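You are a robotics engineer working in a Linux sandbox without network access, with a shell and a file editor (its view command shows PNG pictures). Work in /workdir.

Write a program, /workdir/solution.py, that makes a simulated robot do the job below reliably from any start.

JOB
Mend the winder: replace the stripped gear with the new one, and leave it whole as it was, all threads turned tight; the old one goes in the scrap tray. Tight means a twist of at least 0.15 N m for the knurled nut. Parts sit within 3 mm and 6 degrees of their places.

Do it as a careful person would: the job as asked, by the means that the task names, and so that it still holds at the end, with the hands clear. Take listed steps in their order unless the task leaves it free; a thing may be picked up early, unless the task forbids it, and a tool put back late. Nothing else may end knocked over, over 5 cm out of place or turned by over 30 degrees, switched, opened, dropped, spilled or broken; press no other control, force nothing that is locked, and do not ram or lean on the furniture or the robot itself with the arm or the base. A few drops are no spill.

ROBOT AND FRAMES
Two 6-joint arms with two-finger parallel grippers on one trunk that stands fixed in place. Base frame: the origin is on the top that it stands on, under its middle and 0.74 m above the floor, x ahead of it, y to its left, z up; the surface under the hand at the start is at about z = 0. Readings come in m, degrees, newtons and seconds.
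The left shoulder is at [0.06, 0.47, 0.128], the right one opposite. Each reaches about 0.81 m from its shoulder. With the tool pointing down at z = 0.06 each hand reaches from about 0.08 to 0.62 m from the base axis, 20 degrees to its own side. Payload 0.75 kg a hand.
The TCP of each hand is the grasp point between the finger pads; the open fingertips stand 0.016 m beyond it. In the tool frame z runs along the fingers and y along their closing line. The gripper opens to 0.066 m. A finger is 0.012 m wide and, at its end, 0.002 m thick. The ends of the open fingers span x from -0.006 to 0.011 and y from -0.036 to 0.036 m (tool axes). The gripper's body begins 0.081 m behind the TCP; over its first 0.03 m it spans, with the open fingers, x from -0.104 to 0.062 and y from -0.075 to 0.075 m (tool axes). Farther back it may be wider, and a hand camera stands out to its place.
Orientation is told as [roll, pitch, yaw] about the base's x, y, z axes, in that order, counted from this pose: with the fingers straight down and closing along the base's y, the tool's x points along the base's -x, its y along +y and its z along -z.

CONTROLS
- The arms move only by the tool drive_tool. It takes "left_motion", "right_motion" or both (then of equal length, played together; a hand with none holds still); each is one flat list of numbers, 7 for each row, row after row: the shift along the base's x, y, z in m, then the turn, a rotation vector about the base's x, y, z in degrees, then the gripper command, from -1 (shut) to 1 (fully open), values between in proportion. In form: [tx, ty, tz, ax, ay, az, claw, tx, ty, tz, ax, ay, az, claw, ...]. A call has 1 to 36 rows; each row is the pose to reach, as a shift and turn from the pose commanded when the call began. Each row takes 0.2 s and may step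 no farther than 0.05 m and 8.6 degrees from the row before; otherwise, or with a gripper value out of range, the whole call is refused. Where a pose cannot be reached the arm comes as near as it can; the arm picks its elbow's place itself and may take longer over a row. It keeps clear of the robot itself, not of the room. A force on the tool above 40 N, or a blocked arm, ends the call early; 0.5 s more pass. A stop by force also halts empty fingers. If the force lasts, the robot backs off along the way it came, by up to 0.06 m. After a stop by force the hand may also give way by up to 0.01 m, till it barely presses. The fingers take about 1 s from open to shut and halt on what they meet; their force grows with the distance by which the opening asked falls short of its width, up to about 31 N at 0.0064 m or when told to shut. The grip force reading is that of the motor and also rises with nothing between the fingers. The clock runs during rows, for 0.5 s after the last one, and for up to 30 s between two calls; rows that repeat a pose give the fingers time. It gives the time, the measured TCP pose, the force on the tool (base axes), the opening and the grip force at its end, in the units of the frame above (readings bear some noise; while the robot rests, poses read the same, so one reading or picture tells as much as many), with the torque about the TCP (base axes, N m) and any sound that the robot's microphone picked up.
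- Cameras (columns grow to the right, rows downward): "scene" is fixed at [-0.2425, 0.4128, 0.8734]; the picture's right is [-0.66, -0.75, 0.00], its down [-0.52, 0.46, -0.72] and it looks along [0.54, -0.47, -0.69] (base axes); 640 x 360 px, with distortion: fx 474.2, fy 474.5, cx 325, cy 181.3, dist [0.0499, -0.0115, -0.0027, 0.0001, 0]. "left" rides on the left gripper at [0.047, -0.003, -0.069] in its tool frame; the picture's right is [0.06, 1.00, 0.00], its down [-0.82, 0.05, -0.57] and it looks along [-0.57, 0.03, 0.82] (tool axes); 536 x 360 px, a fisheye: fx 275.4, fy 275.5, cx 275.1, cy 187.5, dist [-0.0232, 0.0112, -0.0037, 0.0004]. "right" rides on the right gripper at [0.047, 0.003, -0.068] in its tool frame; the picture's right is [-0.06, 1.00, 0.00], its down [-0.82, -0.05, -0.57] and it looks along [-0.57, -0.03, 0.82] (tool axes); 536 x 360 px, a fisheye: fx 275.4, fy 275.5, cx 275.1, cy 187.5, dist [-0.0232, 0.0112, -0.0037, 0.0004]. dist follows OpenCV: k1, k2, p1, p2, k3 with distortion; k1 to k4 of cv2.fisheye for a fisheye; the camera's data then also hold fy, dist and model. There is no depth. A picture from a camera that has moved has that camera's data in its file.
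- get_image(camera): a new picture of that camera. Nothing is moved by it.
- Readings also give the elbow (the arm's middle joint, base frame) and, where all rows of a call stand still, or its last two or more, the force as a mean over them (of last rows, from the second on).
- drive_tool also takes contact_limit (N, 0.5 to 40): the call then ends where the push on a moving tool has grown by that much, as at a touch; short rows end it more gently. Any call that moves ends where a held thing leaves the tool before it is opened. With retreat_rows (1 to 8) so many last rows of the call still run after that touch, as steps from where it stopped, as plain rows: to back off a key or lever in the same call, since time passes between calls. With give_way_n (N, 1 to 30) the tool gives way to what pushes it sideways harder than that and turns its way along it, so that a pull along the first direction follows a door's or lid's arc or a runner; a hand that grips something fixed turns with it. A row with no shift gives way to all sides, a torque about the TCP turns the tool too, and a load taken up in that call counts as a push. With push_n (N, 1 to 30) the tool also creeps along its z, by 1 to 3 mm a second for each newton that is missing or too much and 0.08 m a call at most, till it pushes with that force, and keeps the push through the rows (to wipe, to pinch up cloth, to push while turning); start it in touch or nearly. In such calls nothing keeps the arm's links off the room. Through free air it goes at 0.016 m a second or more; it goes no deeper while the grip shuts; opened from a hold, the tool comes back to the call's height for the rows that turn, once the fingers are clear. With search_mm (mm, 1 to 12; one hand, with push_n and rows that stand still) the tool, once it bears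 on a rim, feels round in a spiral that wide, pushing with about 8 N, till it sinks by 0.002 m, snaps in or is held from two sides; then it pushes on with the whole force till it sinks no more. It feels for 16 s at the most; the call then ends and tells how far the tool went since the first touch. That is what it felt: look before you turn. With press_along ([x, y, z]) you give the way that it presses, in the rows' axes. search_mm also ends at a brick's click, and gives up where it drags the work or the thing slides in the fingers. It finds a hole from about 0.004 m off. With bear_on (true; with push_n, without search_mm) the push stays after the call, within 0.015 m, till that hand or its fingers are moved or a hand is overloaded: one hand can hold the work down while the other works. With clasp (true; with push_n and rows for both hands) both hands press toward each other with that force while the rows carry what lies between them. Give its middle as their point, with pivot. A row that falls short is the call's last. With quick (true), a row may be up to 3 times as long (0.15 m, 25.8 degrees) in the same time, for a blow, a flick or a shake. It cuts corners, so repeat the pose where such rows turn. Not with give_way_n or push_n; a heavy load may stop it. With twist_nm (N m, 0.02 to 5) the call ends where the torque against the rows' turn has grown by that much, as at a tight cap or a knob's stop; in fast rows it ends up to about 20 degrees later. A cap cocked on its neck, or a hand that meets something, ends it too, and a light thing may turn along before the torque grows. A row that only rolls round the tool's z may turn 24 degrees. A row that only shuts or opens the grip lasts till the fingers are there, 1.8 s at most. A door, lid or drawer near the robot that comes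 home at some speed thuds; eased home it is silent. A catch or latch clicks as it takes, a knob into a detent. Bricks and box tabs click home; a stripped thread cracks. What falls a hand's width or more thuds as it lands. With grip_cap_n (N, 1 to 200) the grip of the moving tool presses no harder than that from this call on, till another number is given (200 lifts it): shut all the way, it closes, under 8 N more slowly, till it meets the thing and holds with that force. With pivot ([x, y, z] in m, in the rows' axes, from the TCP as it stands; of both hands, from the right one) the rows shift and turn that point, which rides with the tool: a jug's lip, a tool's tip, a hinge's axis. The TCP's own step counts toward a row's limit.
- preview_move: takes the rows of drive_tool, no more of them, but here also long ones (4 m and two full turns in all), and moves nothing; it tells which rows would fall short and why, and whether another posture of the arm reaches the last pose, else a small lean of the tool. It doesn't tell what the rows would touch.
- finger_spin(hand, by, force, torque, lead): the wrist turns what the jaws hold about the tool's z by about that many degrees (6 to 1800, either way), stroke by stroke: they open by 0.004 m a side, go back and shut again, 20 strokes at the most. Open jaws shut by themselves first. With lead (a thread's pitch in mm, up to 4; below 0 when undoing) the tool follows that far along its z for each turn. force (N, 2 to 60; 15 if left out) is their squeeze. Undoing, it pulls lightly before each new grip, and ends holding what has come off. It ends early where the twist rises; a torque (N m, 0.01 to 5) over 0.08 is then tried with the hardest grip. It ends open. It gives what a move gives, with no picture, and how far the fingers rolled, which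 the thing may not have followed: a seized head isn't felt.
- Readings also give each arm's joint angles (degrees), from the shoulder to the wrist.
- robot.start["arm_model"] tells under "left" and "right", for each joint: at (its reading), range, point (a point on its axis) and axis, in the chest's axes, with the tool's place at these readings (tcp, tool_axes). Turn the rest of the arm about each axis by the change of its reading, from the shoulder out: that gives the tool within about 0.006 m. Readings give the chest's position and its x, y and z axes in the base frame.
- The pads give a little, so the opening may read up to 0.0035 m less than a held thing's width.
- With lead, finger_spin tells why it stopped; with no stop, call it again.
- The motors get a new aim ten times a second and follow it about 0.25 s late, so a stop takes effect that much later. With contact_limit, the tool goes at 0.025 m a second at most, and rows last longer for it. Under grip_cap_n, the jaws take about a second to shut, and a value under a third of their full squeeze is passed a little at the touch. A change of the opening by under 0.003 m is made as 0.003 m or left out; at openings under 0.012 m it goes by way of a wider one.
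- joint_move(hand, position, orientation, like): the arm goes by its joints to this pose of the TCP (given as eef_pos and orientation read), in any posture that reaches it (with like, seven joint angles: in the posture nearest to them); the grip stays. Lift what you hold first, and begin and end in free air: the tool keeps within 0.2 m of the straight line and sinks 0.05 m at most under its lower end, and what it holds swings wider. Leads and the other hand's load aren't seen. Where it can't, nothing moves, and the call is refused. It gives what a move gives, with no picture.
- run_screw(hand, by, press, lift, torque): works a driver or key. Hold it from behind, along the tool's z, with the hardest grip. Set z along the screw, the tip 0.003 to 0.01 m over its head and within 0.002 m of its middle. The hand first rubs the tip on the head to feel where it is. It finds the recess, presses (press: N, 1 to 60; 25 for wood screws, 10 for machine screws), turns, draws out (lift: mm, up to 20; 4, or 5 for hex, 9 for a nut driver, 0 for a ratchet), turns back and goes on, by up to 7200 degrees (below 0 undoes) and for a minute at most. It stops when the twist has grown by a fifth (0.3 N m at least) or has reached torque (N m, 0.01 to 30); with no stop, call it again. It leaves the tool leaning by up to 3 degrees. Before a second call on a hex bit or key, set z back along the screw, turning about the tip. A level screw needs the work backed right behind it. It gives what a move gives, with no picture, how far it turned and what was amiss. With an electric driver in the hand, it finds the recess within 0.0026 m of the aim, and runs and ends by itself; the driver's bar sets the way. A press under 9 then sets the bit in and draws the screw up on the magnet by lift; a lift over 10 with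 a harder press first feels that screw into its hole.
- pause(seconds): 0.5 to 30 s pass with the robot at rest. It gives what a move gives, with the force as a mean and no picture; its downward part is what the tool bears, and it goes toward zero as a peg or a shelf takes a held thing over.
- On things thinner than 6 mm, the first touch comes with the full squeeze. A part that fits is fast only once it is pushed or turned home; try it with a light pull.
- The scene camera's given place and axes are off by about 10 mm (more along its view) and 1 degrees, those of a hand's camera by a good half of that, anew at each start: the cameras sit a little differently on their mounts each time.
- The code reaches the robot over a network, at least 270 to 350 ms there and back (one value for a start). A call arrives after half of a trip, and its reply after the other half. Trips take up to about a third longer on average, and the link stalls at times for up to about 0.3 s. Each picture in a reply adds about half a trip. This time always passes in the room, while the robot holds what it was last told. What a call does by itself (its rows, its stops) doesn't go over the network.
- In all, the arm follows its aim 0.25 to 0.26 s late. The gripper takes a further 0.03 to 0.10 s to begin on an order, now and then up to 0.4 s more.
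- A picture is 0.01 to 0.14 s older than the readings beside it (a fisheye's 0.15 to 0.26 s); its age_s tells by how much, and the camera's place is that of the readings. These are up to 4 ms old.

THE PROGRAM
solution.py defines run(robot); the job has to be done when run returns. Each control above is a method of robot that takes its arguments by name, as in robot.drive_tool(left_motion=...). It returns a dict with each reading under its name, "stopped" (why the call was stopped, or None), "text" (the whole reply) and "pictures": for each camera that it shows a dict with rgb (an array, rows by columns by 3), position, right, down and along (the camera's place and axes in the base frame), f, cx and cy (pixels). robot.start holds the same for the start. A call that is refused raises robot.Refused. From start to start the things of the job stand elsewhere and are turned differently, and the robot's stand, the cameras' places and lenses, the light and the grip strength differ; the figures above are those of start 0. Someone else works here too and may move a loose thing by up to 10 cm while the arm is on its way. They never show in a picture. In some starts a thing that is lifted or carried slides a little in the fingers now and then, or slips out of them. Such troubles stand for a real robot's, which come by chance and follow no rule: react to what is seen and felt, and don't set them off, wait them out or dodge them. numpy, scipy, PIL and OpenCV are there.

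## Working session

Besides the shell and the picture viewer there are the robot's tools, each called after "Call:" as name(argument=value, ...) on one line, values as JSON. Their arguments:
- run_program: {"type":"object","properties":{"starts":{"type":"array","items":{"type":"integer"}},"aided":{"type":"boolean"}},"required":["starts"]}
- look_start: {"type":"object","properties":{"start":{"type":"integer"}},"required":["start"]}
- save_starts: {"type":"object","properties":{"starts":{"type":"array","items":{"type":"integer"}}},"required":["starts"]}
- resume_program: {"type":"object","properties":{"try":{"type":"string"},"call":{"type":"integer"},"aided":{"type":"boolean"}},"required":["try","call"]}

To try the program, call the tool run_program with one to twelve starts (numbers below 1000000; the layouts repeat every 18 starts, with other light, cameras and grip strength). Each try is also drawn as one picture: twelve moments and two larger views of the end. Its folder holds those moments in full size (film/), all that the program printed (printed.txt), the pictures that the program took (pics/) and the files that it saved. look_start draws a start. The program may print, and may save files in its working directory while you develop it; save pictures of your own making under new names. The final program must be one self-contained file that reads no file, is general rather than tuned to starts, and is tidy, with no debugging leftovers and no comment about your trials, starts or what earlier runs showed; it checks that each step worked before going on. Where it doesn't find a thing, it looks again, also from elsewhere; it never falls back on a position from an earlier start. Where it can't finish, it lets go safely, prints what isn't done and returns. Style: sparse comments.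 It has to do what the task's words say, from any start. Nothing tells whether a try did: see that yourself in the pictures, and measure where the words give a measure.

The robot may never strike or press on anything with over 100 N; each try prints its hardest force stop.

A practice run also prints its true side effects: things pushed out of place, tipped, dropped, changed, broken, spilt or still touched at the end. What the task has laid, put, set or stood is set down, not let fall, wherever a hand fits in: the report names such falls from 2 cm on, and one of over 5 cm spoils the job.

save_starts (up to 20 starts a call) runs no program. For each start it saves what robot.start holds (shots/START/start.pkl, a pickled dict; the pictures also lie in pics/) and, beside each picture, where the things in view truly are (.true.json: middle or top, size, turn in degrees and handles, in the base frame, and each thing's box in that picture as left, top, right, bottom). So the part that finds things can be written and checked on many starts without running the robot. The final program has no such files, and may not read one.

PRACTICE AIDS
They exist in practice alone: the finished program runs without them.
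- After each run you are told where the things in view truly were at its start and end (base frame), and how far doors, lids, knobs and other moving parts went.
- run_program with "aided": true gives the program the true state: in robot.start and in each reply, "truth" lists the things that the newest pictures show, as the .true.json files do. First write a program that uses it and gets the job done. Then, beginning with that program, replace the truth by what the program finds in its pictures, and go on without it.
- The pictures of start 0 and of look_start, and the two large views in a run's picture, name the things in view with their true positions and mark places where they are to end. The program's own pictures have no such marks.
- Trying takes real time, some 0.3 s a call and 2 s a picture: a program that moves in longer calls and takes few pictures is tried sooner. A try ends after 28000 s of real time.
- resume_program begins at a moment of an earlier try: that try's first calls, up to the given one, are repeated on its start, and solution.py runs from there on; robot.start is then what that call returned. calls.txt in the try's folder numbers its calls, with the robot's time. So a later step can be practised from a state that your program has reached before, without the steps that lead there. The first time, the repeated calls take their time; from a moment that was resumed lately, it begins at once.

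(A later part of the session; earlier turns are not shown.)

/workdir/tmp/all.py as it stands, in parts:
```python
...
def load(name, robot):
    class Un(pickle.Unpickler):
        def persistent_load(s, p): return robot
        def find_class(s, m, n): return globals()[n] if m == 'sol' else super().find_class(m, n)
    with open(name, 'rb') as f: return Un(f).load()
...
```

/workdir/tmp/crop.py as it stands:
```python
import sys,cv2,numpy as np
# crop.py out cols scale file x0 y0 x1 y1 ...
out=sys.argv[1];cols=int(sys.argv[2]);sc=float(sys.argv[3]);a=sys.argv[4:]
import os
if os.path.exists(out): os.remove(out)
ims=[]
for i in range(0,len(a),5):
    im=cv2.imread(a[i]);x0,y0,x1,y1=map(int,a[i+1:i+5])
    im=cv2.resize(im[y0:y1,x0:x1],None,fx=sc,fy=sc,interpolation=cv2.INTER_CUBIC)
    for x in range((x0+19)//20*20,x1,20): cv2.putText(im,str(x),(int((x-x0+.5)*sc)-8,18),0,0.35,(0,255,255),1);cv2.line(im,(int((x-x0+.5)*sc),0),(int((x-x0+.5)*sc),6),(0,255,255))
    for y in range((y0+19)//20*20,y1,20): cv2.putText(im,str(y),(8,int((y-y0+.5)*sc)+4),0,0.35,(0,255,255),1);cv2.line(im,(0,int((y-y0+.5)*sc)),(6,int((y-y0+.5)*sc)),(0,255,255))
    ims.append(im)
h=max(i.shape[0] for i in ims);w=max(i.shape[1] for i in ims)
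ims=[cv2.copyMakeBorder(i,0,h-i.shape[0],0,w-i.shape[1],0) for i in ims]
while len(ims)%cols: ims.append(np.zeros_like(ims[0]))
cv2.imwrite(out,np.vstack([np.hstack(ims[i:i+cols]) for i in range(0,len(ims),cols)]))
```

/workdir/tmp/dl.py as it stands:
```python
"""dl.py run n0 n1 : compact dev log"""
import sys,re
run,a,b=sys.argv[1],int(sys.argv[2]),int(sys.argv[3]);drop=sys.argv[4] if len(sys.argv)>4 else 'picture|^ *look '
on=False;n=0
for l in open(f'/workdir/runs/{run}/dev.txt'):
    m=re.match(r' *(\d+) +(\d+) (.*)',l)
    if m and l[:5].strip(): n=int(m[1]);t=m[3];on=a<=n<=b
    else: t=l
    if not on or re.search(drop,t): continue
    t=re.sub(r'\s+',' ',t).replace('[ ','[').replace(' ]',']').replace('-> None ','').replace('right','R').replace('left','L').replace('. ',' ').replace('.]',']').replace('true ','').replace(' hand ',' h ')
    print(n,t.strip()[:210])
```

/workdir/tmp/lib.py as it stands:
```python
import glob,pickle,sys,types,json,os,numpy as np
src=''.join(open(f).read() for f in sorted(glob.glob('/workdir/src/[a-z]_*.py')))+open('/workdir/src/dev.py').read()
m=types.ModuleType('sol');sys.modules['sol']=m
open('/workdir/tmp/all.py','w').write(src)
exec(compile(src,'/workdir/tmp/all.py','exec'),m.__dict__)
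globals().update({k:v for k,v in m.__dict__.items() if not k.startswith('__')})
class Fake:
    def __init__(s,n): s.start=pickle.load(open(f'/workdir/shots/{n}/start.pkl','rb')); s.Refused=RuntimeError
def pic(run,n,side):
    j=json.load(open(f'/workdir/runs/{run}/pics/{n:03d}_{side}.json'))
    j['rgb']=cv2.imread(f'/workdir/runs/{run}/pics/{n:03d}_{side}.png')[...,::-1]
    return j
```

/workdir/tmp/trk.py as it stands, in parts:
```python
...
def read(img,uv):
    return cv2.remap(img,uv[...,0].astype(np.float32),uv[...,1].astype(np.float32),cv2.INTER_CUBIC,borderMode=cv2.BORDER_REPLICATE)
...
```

```bash
cd /workdir; python - <<'EOF'
p='tmp/dl.py';s=open(p).read()
s=s.replace("else 'picture|^ *look '","else 'picture|^ *(approach|set_down|let_go|withdraw|thread_on|best) '")
s=s.replace("    print(n,t.strip()[:210])","""    t=re.sub(r'look [RL] ([a-z ]*) -> \\[[^]]*\\]',r'look',t).strip()
    t=re.sub(r"!! drive_tool \\{(.*?)\\} \\[(.*)\\].*",r'!! \\2',t).replace('; the commanded pose is now the measured one','').replace(' yaw ',' y').replace(' tilt ',' t').replace(' lean ',' l').replace(' gap ',' g')
    if m and l[:5].strip(): print('\\n%d'%n,t[:150],end='')
    else: print(' :',t.split(': ',1)[-1],end='')""")
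open(p,'w').write(s)
EOF
python tmp/dl.py 014_start19 138 262
```

```text
139 travel L [300 446.5 280]/0 0.066 h [300.1 445.4 279.2]/-1 l0.1 j7 -5 Fz -1.1 g65.9
140 travel R [227.5 -5.1 99]/10 0.0292 h [227.7 -5.7 91.9]/9 l0.6 j7 63 Fz 0.7 g28.8
141 look winder 0.93 cover 0.96 : [-15.3 -0.3 55] y0 t0 | err [0.3 0.3 -0.5] y0.0 t0.0
143 look winder 0.96 cover 0.96 : [-15.3 -0.3 55] y0 t0 | err [0.3 0.3 -0.5] y0.0 t0.0
143 settle [227.6 -5.2 68]/10 -> True miss [0.6 0.2 -0.4]
144 jaws 0 h [227.1 -5.6 67.8]/10 l0.1 j7 62 Fz 3.9 g11.5
145 look winder 0.92 cover 0.96 : [-15.3 -0.3 55] y0 t0 | err [0.4 0.1 -0.2] y-0.1 t0.3
147 look winder 1.00 cover 0.95 : [-14.3 -0.5 95] y0 t0 | err [0.7 0.2 0.6] y0.1 t0.5
147 park R cover
147 choose_spot R cover [] -> [425 -190 0]/-80
148 travel R [425.8 -199.4 38.7]/10 h [426.9 -201.3 39.8]/10 l0.6 j7 29 Fz -0.6 g11.2
149 look cover 0.96 : [210.5 162.9 28] y0 t1 | err [2.2 -0.1 -1.6] y-0.2 t0.5
151 lower R [425.8 -199.7 22.8]/10 0.008794 7 7 -> False h [425.7 -199.7 22.5]/10 l0.2 j7 28 Fz 11.5 g11.2
153 jaws 0.0292 h [426.9 -198.9 22.8]/10 l0.5 j7 28 Fz -0.3 g29.2
155 look cover 0.98 : [209.3 162.1 11] y0 t0 | err [1.2 0.3 -0.5] y0.1 t0.2
155 ===== 6 lay the old gear in the scrap tray
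155 take old gear [252.5 -347 0]/68
156 travel R [229.4 -13.4 77.1]/100 0.0346 h [226.7 -12 74.9]/100 l0.1 j7 -28 Fz 0.7 g34.2
157 teeth 22 clear 0.035 shift [-0.4 -0.2] turn 0.8
157 look winder 0.87 old gear 0.86 : [3.1 0.5 31] y1 t0 | err [-0.5 -0.7 -0.5] y-0.2 t0.0
159 teeth 22 clear 0.038 shift [-0.2 0.4] turn 0.1
159 look winder 0.80 : [3.1 0.5 31] y1 t0 | err [-0.7 -0.3 -0.5] y-0.1 t0.0
159 settle [229.3 -12.8 45]/101 -> True miss [-0.1 0.3 -1.1]
160 jaws 0 h [229.8 -13.5 45.3]/101 l0.1 j7 -29 Fz 2.9 g16.9
161 teeth 22 clear 0.039 shift [0.2 -0.6] turn 1.5
161 look winder 0.80 old gear 0.58 : [3.1 0.5 31] y2 t0 | err [0.3 -0.6 1.5] y0.3 t0.1
163 teeth 22 clear 0.036 shift [-0.6 0.2] turn -2.2
163 look winder 0.93 old gear 0.64 : [4.1 0.3 89] y2 t0 | err [-0.9 -0.3 3] y-2.1 t0.8
163 discard R old gear
164 travel R [252.9 -347 94.2]/33 h [254.6 -347.6 99.2]/32 l0.3 j7 2 Fz -0.1 g16.9
165 look old gear 0.56 scrap tray 0.64 : [326 -23 18] y-29 t0 | err [1.2 -1.5 -0.5] y-0.4 t0.2
166 travel R [261.3 -337.3 42.5]/34 h [261.1 -337.1 41.9]/34 l2.7 j7 3 Fz 0.7 g16.9
167 teeth 22 clear 0.038 shift [-0 0.4] turn 0.3
167 look : [326.1 -22 27] y-65 t2 | err [1.2 -2.6 3.9] y-1.8 t0.1
168 lower R [261.1 -337 26.5]/34 0.0125 7 7 -> False h [261.9 -336.3 31.3]/34 l2.2 j7 3 Fz 20.3 g16.9
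170 jaws 0.0349 h [262.1 -336.4 31.5]/34 l2.2 j7 3 Fz -0.4 g34.9
172 teeth 22 clear 0.041 shift [0 -0.2] turn 1.2
172 look old gear 0.86 : [325.3 -20.8 17] y-65 t0 | err [0.5 -1.6 -0.5] y-0.6 t0.3
174 travel R [228.3 -11.7 130]/10 0.066 h [227.5 -11.3 122.4]/10 l0.5 j7 62 Fz -0.7 g65.9
175 look R -> [winder] winder 0.92 : abs err [2.1 -2.4] y-0.2 [226 -10] -80
175 teeth 36 clear 0.059 shift [0 0] turn 4.2
175 teeth 16 clear 0.047 shift [-0.6 -0.2] turn -8.1
175 meshing_yaw R -> -0.004496 [(np.float64(0.059), 29), (np.float64(0.047), -50)]
175 ===== 7 fit the new gear
175 take new gear [228.6 -15.4 18]/-80
176 travel R [300 -446.5 280]/0 0.066 h [297.4 -447.1 283.4]/0 l0.3 j7 7 Fz -1.6 g65.9
177 travel L [277.8 229.7 62]/-48 0.0346 h [278.8 230 62.8]/-48 l0.2 j7 1 Fz 1.0 g34.9
178 teeth 22 clear 0.036 shift [-0.8 2] turn 2.0
178 look winder 0.73 : [-232.8 84.7 17] y-40 t0 | err [0.7 5.5 -1.6] y7.6 t0.1
180 teeth 22 clear 0.069 shift [-1 2] turn 7.9
180 look : [-231.7 85.5 17] y-40 t0 | err [-2.6 3.9 -1.6] y-0.9 t0.1
183 settle [275.9 233.6 29.9]/-38 -> False miss [2.7 0.3 -0.5]
184 jaws 0 h [273.2 233.5 30.5]/-39 l0.2 j7 -9 Fz 0.3 g16.6
185 teeth 22 clear 0.036 shift [-2 2] turn -4.4
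185 look : [-234.5 81 17] y-34 t0 | err [-1.8 6.5 -1.6] y5.1 t0.1
187 teeth 22 clear 0.083 shift [-2 0.4] turn -4.7
187 look winder 0.93 : [-234.7 80 36] y-34 t0 | err [-3.7 5.8 -0.8] y0.5 t0.3
187 put_on L new gear
188 travel L [228.7 -18.2 111.6]/-71 h [230.3 -17.5 102.7]/-70 l1.0 j7 0 Fz 0.5 g16.6
189 teeth 22 clear 0.077 shift [0.2 0] turn -0.6
189 look winder 0.96 new gear 0.65 : [5.2 -5 86] y-66 t1 | err [1.1 0.1 -2.9] y0.1 t1.9
191 teeth 22 clear 0.087 shift [0 -0.2] turn -0.1
191 look winder 0.88 new gear 0.62 : [1.8 -1.3 61] y-65 t1 | err [1.2 -0.4 -2.3] y-0.7 t1.0
191 settle [229.1 -16.4 72.2]/-70 -> False miss [1.5 0.3 -1.7]
194 settle [229.1 -16.4 72.2]/-70 -> False miss [-0.9 -1 0.2]
195 teeth 22 clear 0.089 shift [0.2 -0] turn 0.4
195 look winder 0.92 new gear 0.58 : [1.2 0.8 60] y-65 t1 | err [1.1 0.7 -3] y-0.2 t0.8
195 settle [228.8 -16.4 72.4]/-71 -> False miss [-1.4 -1.2 0]
198 settle [228.8 -16.4 72.4]/-71 -> False miss [0.2 -1.8 -0.2]
199 teeth 22 clear 0.093 shift [0 -0.4] turn -0.7
199 look winder 0.88 new gear 0.66 : [-0 0 60] y-66 t0 | err [2 -0.2 -2.7] y-0.5 t0.8
199 settle [229.2 -16.2 72.2]/-70 -> False miss [0.4 -1.1 -0.3]
201 settle [229.2 -16.2 72.2]/-70 -> True miss [-0.5 -0.3 -0.6]
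202 lower L [229.2 -16.2 63.7]/-70 0.06568 -> True h [229.4 -16.8 63.7]/-70 l0.2 j7 1 Fz 0.8 g16.6
204 teeth 22 clear 0.090 shift [0.2 -0.2] turn 0.6
204 look winder 0.88 new gear 0.62 : [3.1 0.5 45] y-65 t1 | err [0.4 -0 -2.4] y-0.4 t0.4
204 settle [229 -16.3 57]/-71 -> True miss [-0.5 0.4 -0.6]
205 lower L [229 -16.3 48.5]/-71 0.0505 -> True h [230 -17.1 49.1]/-71 l0.1 j7 1 Fz 1.1 g16.6
209 lower L [229 -16.3 44.5]/-71 0.0335 7 12 -> False h [229.5 -17.2 43.1]/-71 l0.1 j7 1 Fz 12.9 g16.6
211 jaws 0.0346 h [229.9 -17.4 43.1]/-71 l0.1 j7 1 Fz -0.5 g34.6
213 teeth 22 clear 0.075 shift [0.4 -0.2] turn -0.2
213 look winder 0.81 new gear 0.80 : [3.1 0.5 31] y-66 t0 | err [1.8 0.2 -4.1] y0.1 t0.7
213 ===== 8 fit the cover
213 take cover [225.2 4.5 44]/-80
215 travel L [300 446.5 280]/0 0.066 h [297.8 447.7 281.4]/-0 l0.6 j7 -4 Fz -1.6 g65.5
216 travel R [427 -199.6 55]/10 0.0292 h [427.7 -198.9 50.9]/10 l0.6 j7 28 Fz -0.1 g28.8
217 look cover 0.96 : [209.3 162.1 11] y0 t0 | err [1.1 1.6 -0.5] y0.3 t0.2
219 look cover 0.94 : [209.3 162.1 11] y0 t0 | err [0.7 1.8 -0.5] y0.2 t0.1
221 settle [426.5 -199.6 24]/10 -> True miss [-0.4 0 1.4]
222 jaws 0 h [427.7 -200.4 22.5]/10 l0.4 j7 28 Fz 2.6 g11.5
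223 look cover 0.93 : [209.5 163.1 11] y0 t0 | err [0.7 0.8 -0.6] y0.3 t0.1
225 look cover 0.93 : [209.3 162.1 30] y0 t0 | err [0.9 1.5 -0.3] y0.3 t0.2
225 put_on R cover
226 travel R [228.4 -6 115.1]/10 h [226.6 -6.2 114.1]/10 l0.6 j7 62 Fz -0.7 g11.2
227 look winder 1.00 cover 0.91 : [-14.7 -2.5 101] y0 t0 | err [-0.3 -0.5 0.5] y-0.1 t0.2
229 look winder 1.00 cover 0.93 : [-15.1 0.6 91] y0 t0 | err [-0.3 -0.3 0.6] y0.1 t0.4
229 settle [230.1 -5.5 104.6]/10 -> True miss [-0.3 -0.5 0.9]
230 lower R [230.1 -5.5 96.1]/10 0.0981 -> True h [230.8 -5.4 97.1]/10 l0.5 j7 62 Fz -0.3 g11.2
232 look winder 1.00 cover 0.92 : [-15.1 0.6 83] y0 t0 | err [-0 -0.6 1.2] y-0.1 t0.3
232 settle [229.9 -5 96.2]/10 -> True miss [0 -0.2 -0.2]
233 lower R [229.9 -5 87.7]/10 0.08966 -> True h [230.2 -5.8 87.5]/10 l0.1 j7 61 Fz -0.1 g11.2
235 look winder 0.93 cover 0.91 : [-15.3 -0.3 73] y1 t1 | err [0.2 0.2 0.9] y-0.6 t0.6
235 settle [229.7 -5.3 87.2]/10 -> True miss [0.3 -0.2 1.1]
236 lower R [229.7 -5.3 78.7]/10 0.08069 -> True h [229.6 -5 79.5]/10 l0.4 j7 61 Fz 0.1 g11.2
238 lower R [229.7 -5.3 65.7]/10 0.05469 7 12 -> False h [229.9 -4.3 68.3]/10 l0.4 j7 61 Fz 11.0 g11.2
240 jaws 0.0292 h [229.6 -5.4 68.6]/10 l0.4 j7 61 Fz -0.9 g29.2
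242 look winder 0.93 cover 0.93 : [-15.1 0.6 55] y1 t0 | err [-0.7 -0.7 1.3] y-0.7 t0.1
242 ===== 9 fit the crank nut
242 take crank nut [244.3 100.1 49]/-80
244 travel R [300 -446.5 280]/0 0.066 h [299.4 -448.6 281]/0 l0.8 j7 7 Fz -1.7 g65.9
245 travel L [138.6 184.2 47.9]/-75 0.0424 h [140.6 182.5 48.2]/-74 l0.4 j7 1 Fz 0.4 g42.5
246 look winder 0.91 : [-285.5 -6.5 7] y107 t0 | err [78.5 -49.6 -0] y39.7 t0.1
246 search L crank nut 0.12
246 look winder 0.91 crank nut 1.00 : [-285.5 -6.5 7] y107 t0 | err [-0.7 1.8 -0.1] y-26.9 t0.0
246 -> True [-285.5 -6.5 7] y107 t0 | err [-0.7 1.8 -0.1] y-26.9 t0.0
247 travel L [175.8 271 47.8]/-60 0.0424 h [174.9 270.2 48.9]/-60 l0.3 j7 1 Fz 1.0 g42.5
248 look winder 0.63 crank nut 0.92 : [-285.5 -6.5 7] y107 t0 | err [0.7 2.5 0] y-27.0 t0.1
250 look winder 0.95 crank nut 0.91 : [-285.5 -6.5 7] y107 t0 | err [-0.2 2.1 0] y-27.0 t0.0
253 settle [176 270.6 19.1]/-60 -> False miss [-0.6 1.3 -1.2]
254 jaws 0 h [176.8 267.8 21.7]/-60 l1.0 j7 2 Fz -0.5 g24.8
255 look winder 0.82 crank nut 0.95 : [-285.5 -6.5 7] y107 t0 | err [0.2 2.3 -0.1] y-26.9 t0.1
257 look winder 0.77 crank nut 0.98 : [-285.5 -6.5 27] y107 t0 | err [2.1 3.5 -0.1] y-27.0 t0.2
257 put_on L crank nut
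258 travel L [243.9 98.1 96.7]/-64 h [242.9 102.2 87.6]/-64 l0.7 j7 3 Fz -0.1 g24.8
259 look winder 0.87 crank nut 0.88 : [-111.5 29.8 73] y103 t1 | err [-0 0.3 -0.1] y-27.2 t1.3
261 look winder 0.92 crank nut 0.90 : [-106.1 31.9 71] y104 t1 | err [0.2 0.6 -0.2] y-27.7 t0.2
261 settle [244.1 98.1 86.4]/-64 -> True miss [0.4 0.1 0.6]
```

```bash
cd /workdir; R=runs/014_start19; python tmp/crop.py tmp/a.png 4 1.0 $R/s0157.jpg 340 140 760 500 $R/s0163.jpg 340 140 760 500 $R/s0178.jpg 340 140 760 500 $R/s0180.jpg 340 140 760 500 $R/s0187.jpg 340 140 760 500 $R/s0199.jpg 340 140 760 500 $R/s0204.jpg 340 140 760 500 $R/s0213.jpg 340 140 760 500
```

```text
(no output)
```

View /workdir/tmp/a.png

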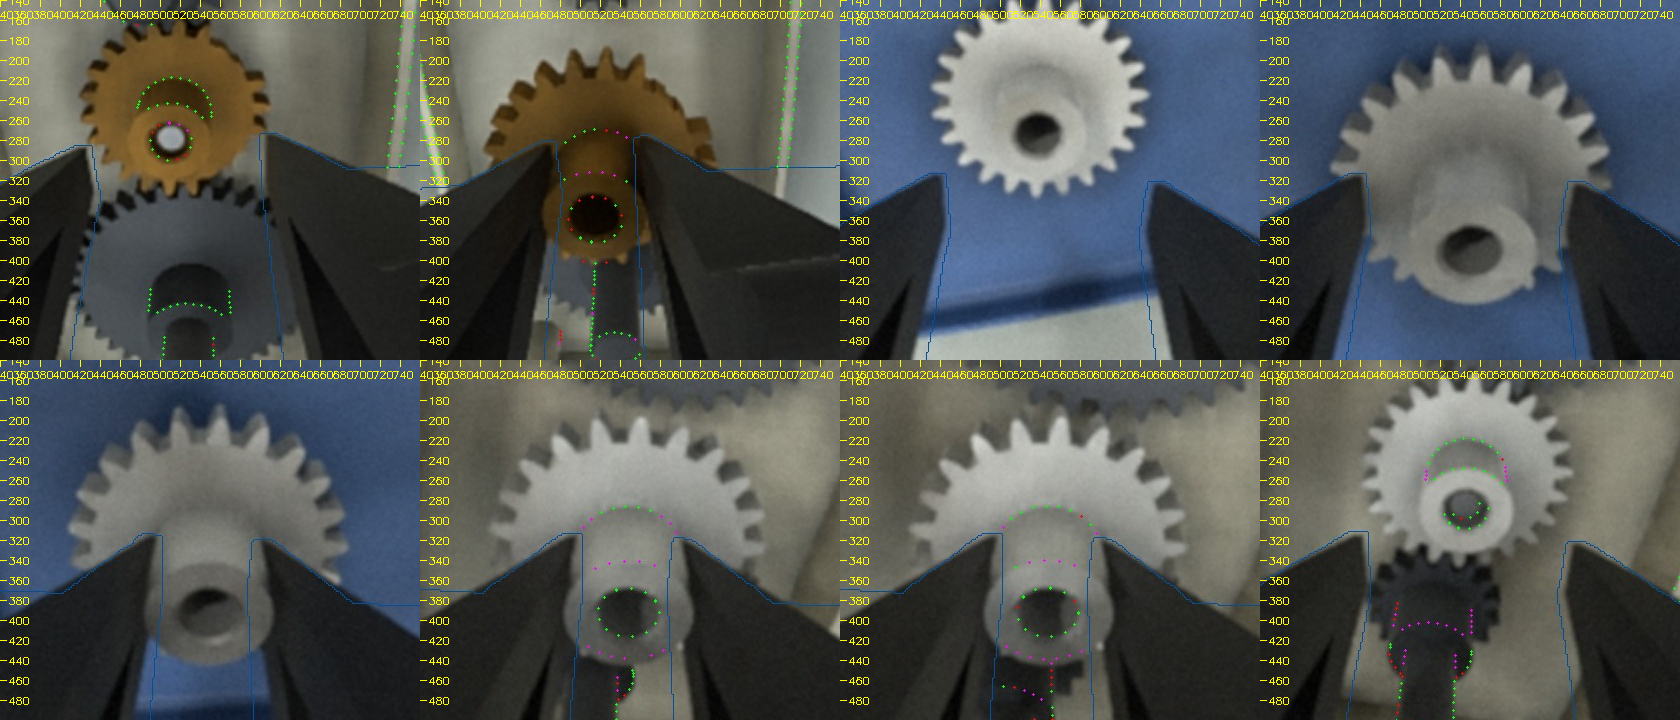

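```bash
cd /workdir; python tmp/dl.py 014_start19 262 382 'picture|^ *(approach|set_down|let_go|withdraw|thread_on|best|risen) ' | cut -c1-170
```

```text
263 lower L [244.1 98.1 77.9]/-64 0.07987 -> False h [245.1 95.5 82.2]/-64 l1.5 j7 2 Fz 8.9 g24.8
265 look winder 0.99 crank nut 0.73 : [-102.8 33.4 76] y102 t4 | err [0.5 0.4 -0.8] y-26.2 t0.4
265 settle [244.1 97.8 86.4]/-64 -> False miss [-1.4 3.6 -3.8]
268 settle [244.1 97.8 86.4]/-64 -> False miss [-0.9 0.7 -1.2]
269 look winder 0.92 crank nut 0.74 : [-105.9 32.9 73] y102 t4 | err [0.7 0.7 -0.7] y-25.8 t0.3
269 settle [244.1 98 86.5]/-64 -> False miss [-0.7 0.7 -0.9]
272 settle [244.1 98 86.5]/-64 -> False miss [-1.1 2.1 -1.1]
273 look winder 0.99 crank nut 0.73 : [-104.7 33.7 73] y102 t3 | err [0.8 -0 -0.2] y-25.8 t0.6
273 settle [244.1 97.9 86.3]/-64 -> False miss [-1.1 2 -1.4]
274 settle [244.1 97.9 86.3]/-64 -> True miss [-0.5 -0.5 -1.4]
275 lower L [244.1 97.9 77.8]/-64 0.07982 -> True h [244.4 97.2 78.2]/-64 l1.8 j7 3 Fz 0.8 g24.8
277 lower L [244.1 97.9 75.8]/-64 0.06882 5 3 -> False h [244.3 96.9 76.9]/-64 l1.7 j7 2 Fz 10.6 g24.8
279 look winder 0.89 crank nut 0.93 : [-105.9 32.9 62] y102 t0 | err [0.7 0.3 0.5] y-26.2 t0.7
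280 jaws 0.037 h [244.5 97.7 77.5]/-64 l1.5 j7 3 Fz -0.0 g36.7
280 tighten L crank nut
282 look winder 0.82 crank nut 0.83 : [-104.9 32.7 62] y102 t0 | err [-0.9 -0.3 0.9] y-102.0 t0.0
283 settle [242.5 101.8 70]/98 -> True miss [0.4 -0.7 -0.6]
285 jaws 0.037 h [241 101.6 68.9]/138 l0.5 j7 160 Fz -0.5 g37.4
287 look winder 0.78 crank nut 0.82 : [-104.9 32.7 61] y144 t0 | err [-0.6 -0.4 1.4] y-144.0 t0.0
289 settle [242.7 101.9 70]/98 -> False miss [0.7 -2.6 -0.1]
291 jaws 0.037 h [244.5 105.2 70.9]/139 l0.4 j7 160 Fz -2.4 g36.7
293 look winder 0.80 crank nut 0.77 : [-105.3 31.9 60] y-176 t0 | err [-0 1.1 2.3] y176.0 t0.0
294 settle [245.9 104.6 70]/98 -> True miss [-0.3 0.1 0.3]
296 jaws 0.037 h [245.1 103.9 67.7]/138 l0.7 j7 160 Fz 1.7 g36.7
298 look winder 0.78 crank nut 0.81 : [-105.3 31.9 59] y-132 t0 | err [0.1 0.9 2.3] y132.0 t0.0
299 settle [245.9 104.6 70]/98 -> True miss [-0.6 -0.1 -0.6]
301 jaws 0.037 h [244.6 104.3 71.4]/138 l0.5 j7 160 Fz -2.5 g37.4
303 look winder 0.78 crank nut 0.75 : [-104.7 33.7 59] y-94 t0 | err [-0.6 -0.9 1.4] y94.0 t0.0
304 settle [245 105 70]/97 -> True miss [0.9 -0.6 0.2]
306 jaws 0.037 h [242.9 107 67.7]/139 l1.4 j7 160 Fz 0.3 g36.7
308 look winder 0.73 crank nut 0.75 : [-104.9 32.7 58] y-51 t0 | err [-0.4 -0 1.3] y51.0 t0.0
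310 settle [244.3 105.7 70]/97 -> False miss [0.6 -1.3 -0.5]
312 jaws 0.037 h [242.7 108.5 70.4]/139 l1.0 j7 160 Fz -0.1 g37.4
314 look winder 0.82 crank nut 0.82 : [-104.5 33.6 57] y-8 t0 | err [-0.9 -0.9 1.1] y8.0 t0.0
314 settle [242.9 107.6 69.3]/98 -> True miss [-0 -0 -1.4]
315 !! 'stopped in row 17 (L hand): the torque grew by the amount asked'
316 jaws 0.037 h [240.7 107.1 70.6]/168 l1.0 j7 130 Fz -1.0 g36.7
317 !! finger_spin {'hand': 'L', 'by': 720, 'force': 20, 'torque': 0.24, 'lead': 1} ['fingers rolled: 67.0', 'strokes: 3', 'stopped: the twist at the wris
317 spin -> clock: 664.0 : [0.2424, 0.1121, 0.0686] : [-1.9, 0.9, -95.9] : [0.9, -1.3, -0.3] : [0.28, -0.88, -0.2] : [0.03, 0.01, -0.02] : 0.059 : 0.0 : [62.5, 15.8, 0.0,
318 look winder 0.88 crank nut 0.88 : [-105.5 33.8 56] y60 t0 | err [0.2 -1 1.6] y-60.0 t0.0
318 settle [243.4 106.6 69]/-95 -> True miss [0.3 -0.5 -2]
319 ===== 10 fit the cone nut
319 take cone nut [210.5 -85.1 49]/-80
320 travel L [300 446.5 280]/0 0.066 h [297.6 447.4 279.9]/0 l0.1 j7 -4 Fz -1.4 g65.9
321 travel R [429.3 -353.3 47.8]/18 0.0424 h [429.7 -353 45.7]/17 l0.2 j7 2 Fz -0.2 g42.1
322 look cone nut 0.81 : [380.4 127.8 7] y120 t0 | err [-0.8 7.1 -0.1] y-20.8 t0.1
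324 look cone nut 0.83 : [380.4 127.8 7] y120 t0 | err [-0.6 6.6 -0.1] y-20.9 t0.0
327 settle [428.9 -353.5 19]/18 -> True miss [-0.2 -0.3 -0.4]
328 jaws 0 h [430.1 -352.4 20.1]/18 l0.2 j7 2 Fz -0.2 g24.8
329 look cone nut 0.73 : [379.6 128.9 8] y120 t0 | err [-0.8 6.1 -0.6] y-20.9 t0.0
331 look cone nut 0.69 : [379.6 128.9 27] y120 t0 | err [-0.5 6.1 -0.8] y-20.8 t0.0
331 put_on R cone nut
332 travel R [211.2 -84.4 94.8]/69 h [210 -84.2 93.4]/69 l0.2 j7 2 Fz 0.8 g24.8
333 look winder 0.86 cone nut 0.75 : [79.6 -35.9 79] y171 t0 | err [0.4 -0.2 0.8] y-21.0 t0.1
335 look winder 0.83 cone nut 0.70 : [77.1 -33.3 70] y171 t0 | err [-0.3 -0.3 0.9] y-20.8 t0.3
335 settle [211.7 -82.9 84.5]/69 -> True miss [0.6 -0.1 0.5]
336 lower R [211.7 -82.9 76]/69 0.07799 -> True h [211.6 -82.8 75.8]/69 l0.1 j7 2 Fz 5.1 g24.5
337 lower R [211.7 -82.9 74]/69 0.06699 5 3 -> False h [211.6 -82.8 75.8]/69 l0.1 j7 2 Fz 8.8 g24.5
339 look winder 0.78 cone nut 0.72 : [77.1 -33.3 62] y170 t0 | err [-0.3 0.3 0.9] y-20.2 t0.2
340 jaws 0.037 h [210.7 -83.2 76.2]/68 l0.4 j7 2 Fz -0.5 g36.7
340 tighten R cone nut
342 look winder 0.90 cone nut 0.84 : [77.1 -33.3 62] y170 t0 | err [0.1 0.1 1.2] y-170.0 t0.0
344 settle [211.4 -83.9 70]/-129 -> False miss [-0.5 1.3 1]
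346 jaws 0.037 h [211.6 -85.4 67.5]/-89 l1.0 j7 159 Fz 1.2 g37.4
348 look winder 0.86 cone nut 0.80 : [77.1 -33.3 61] y-135 t0 | err [-0 -0 1] y135.0 t0.0
350 settle [211.5 -83.8 70]/-129 -> True miss [1.1 0.5 -1]
352 jaws 0.037 h [210.1 -85.3 70.5]/-89 l0.7 j7 159 Fz -1.9 g36.7
354 look winder 0.88 cone nut 0.75 : [77.1 -33.3 60] y-94 t0 | err [-0.1 0 1] y94.0 t0.0
355 settle [211.6 -83.8 70]/-129 -> True miss [-0.2 0 -1.1]
357 jaws 0.037 h [210.4 -85.8 70.9]/-88 l0.4 j7 159 Fz -2.6 g37.1
359 look winder 0.89 cone nut 0.81 : [77.1 -33.3 59] y-53 t0 | err [-0.1 -0 1] y53.0 t0.0
359 settle [211.7 -84.1 70]/-129 -> True miss [0.7 0.5 -1.2]
361 jaws 0.037 h [210.5 -85.4 71.6]/-88 l0.3 j7 159 Fz -1.1 g36.7
363 look winder 0.89 cone nut 0.81 : [77.1 -33.3 59] y-13 t0 | err [-0.1 -0.1 -0.1] y13.0 t0.0
363 settle [211.6 -84 69.8]/-129 -> True miss [0.3 0.3 -2]
365 jaws 0.037 h [210.8 -85 71.7]/-88 l0.4 j7 159 Fz -1.5 g36.7
367 look winder 0.88 cone nut 0.80 : [77.1 -33.3 58] y30 t0 | err [-0.1 -0.1 -0] y-30.0 t0.0
368 settle [211.8 -84.2 69.2]/-129 -> True miss [0.1 -0.9 0.8]
370 jaws 0.037 h [211.9 -84.8 66.2]/-88 l0.6 j7 159 Fz 1.1 g37.4
372 look winder 0.89 cone nut 0.83 : [77.1 -33.3 57] y69 t0 | err [-0.1 -0 0.2] y-69.0 t0.0
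373 settle [211.9 -84.2 68.8]/-129 -> True miss [-1 0.8 0.2]
374 !! finger_spin {'hand': 'R', 'by': 720, 'force': 20, 'torque': 0.24, 'lead': 1} ['fingers rolled: 310.0', 'strokes: 2', 'stopped: the grip shut on not
374 spin -> clock: 805.9 : [0.2959, 0.4485, 0.279] : [-1.0, 0.7, -0.3] : [-0.1, -0.5, 0.4] : [-0.06, -0.08, 0.07] : [-0.01, 0.0, -0.02] : 0.0659 : 0.0 : [4.3, -21.9, 0.0,
375 look winder 0.86 cone nut 0.98 : [77.1 -33.3 56] y142 t0 | err [0 0.2 -0] y-142.0 t0.0
377 settle [212.1 -83.2 68]/102 -> False miss [-1.1 1.5 0.9]
378 !! finger_spin {'hand': 'R', 'by': 720, 'force': 20, 'torque': 0.24, 'lead': 1} ['fingers rolled: 84.0', 'strokes: 4', 'stopped: the twist at the wris
378 spin -> clock: 841.6 : [0.2959, 0.4485, 0.279] : [-1.0, 0.7, -0.2] : [0.2, 0.2, 0.4] : [-0.09, -0.05, -0.22] : [0.04, -0.01, 0.02] : 0.0659 : 0.1 : [4.3, -21.9, 0.0, 
379 look winder 0.62 cone nut 0.84 : [76.9 -34.3 56] y137 t0 | err [0.1 1.1 0.4] y-137.0 t0.0
381 settle [212.8 -83.1 68.3]/9 -> True miss [-0.1 0.1 1]
382 ===== 11 fit the crank
382 take crank [221.2 52.7 64]/-79
```

```bash
cd /workdir; cat > tmp/wm.py <<'EOF'
"""where the winder and trays truly moved"""
from lib import *
for run in sys.argv[1:]:
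    log=load(f'/workdir/runs/{run}/log.pkl',None);last={};out=[]
    steps=[(int(l.split()[0]),l.split('=====')[1].split()[0]) for l in open(f'/workdir/runs/{run}/dev.txt') if '=====' in l]
    for n,name,k,r in log:
        for t in r.get('truth') or []:
            if t['name'] in('yarn winder','scrap tray','blue spares tray') and 'yaw' in t:
                p=np.r_[np.array(t['centre'][:2])*1000,t['yaw']];o=last.setdefault(t['name'],p)
                if abs(p-o).max()>2.5: out.append('%s@%d(s%s) %s'%(t['name'].split()[-2][0],n,[s for i,s in steps if i<n][-1],np.round(p-o).astype(int).tolist()));last[t['name']]=p
    print(run,'; '.join(out))
EOF
PYTHONPATH=$PYTHONPATH:tmp python tmp/wm.py 014_start{18,19,25,26,28}
```

```text
014_start18 y@99(s4) [-1, -8, -1]; s@183(s7) [0, 6, 0]; s@184(s7) [-2, -3, 1]; s@185(s7) [-6, -17, 0]; s@186(s7) [-7, -1, 4]; s@188(s7) [-6, -12, -2]; y@189(s7) [-6, -7, 3]; y@191(s7) [-22, -27, 11]
014_start19 y@109(s4) [-8, 2, 4]; y@111(s4) [-5, 1, 2]; y@117(s4) [-1, 4, 1]; y@290(s9) [2, 4, -1]; y@311(s9) [-2, 4, 2]
014_start25 y@130(s4) [-1, -3, -1]; y@240(s7) [-2, 3, 0]
014_start26 y@104(s4) [0, -3, -1]; y@290(s9) [-10, -6, 3]; y@292(s9) [-15, -88, 7]; s@292(s9) [9, -19, 5]; y@293(s9) [0, -5, 0]; s@293(s9) [2, -4, 2]; y@294(s9) [4, -8, 1]; s@294(s9) [4, -6, 2]; y@298(s9) [2, 22, -1]; y@318(s9) [0, -4, 1]; y@321(s9) [7, 1, -3]; y@332(s9) [-1, -5, 0]; y@348(s9) [-2, -3, 1]; y@355(s9) [-3, -3, 2]; y@364(s9) [-4, -4, 2]; y@382(s9) [-2, -4, 2]; y@399(s9) [-1, -3, 1]
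014_start28 y@68(s3) [-1, -3, 1]; y@76(s3) [9, -4, 4]; y@80(s3) [-3, -2, -1]; y@111(s3) [-2, -5, 0]; y@119(s3) [-2, -4, 1]
```

```bash
cd /workdir; ls; wc -l src/*; cat build.sh mk.sh; ls runs tmp
```

```text
__pycache__
build.sh
mk.sh
pics
runs
shots
solution.py
src
start0
tmp
  209 src/a_geom.py
  331 src/b_vision.py
   71 src/c_model.py
  242 src/d_arm.py
  142 src/dev.py
  173 src/e_world.py
  410 src/f_job.py
   12 src/g_run.py
 1590 total
#!/bin/bash
# build.sh extra-files... : joins the sources into solution.py
cd /workdir; cat src/[a-z]_*.py "$@" > solution.py
#!/bin/bash
# mk.sh 'python line' : dev build
cd /workdir; echo "$1" > tmp/cfg.py; ./build.sh src/dev.py tmp/cfg.py; python -m py_compile solution.py && echo built
runs:
002_start1
003_start3
004_start10
005_start10
007_start10
008_start10
009_start10
010_start10
011_start10
011_start28
012_start10
012_start28
012_start46
012_start64
013_start0
013_start1
013_start11
013_start13
013_start2
013_start3
013_start4
013_start5
013_start6
013_start7
013_start8
013_start9
014_start18
014_start19
014_start25
014_start26
014_start28

tmp:
a.png
all.py
b
b.png
bund.py
cfg.py
colstat.py
crop.py
dl.py
f19.png
f2.png
f21.png
f22.png
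fing.py
fr.npy
fr.py
fr2.py
fr3.py
fr4.py
fr5.py
fr6.py
geo1.pkl
geo1.py
geo2.pkl
geo2.py
kin.py
lay.png
lay.py
lib.py
ls.py
m0.png
m1.png
m2.png
mock
mock.py
mont.py
mount10.pkl
src_old
src_old2
t.py
t1.py
t2.py
t3.py
t4.py
t5.py
trk.py
views.py
w.pkl
wm.py
x.py
```

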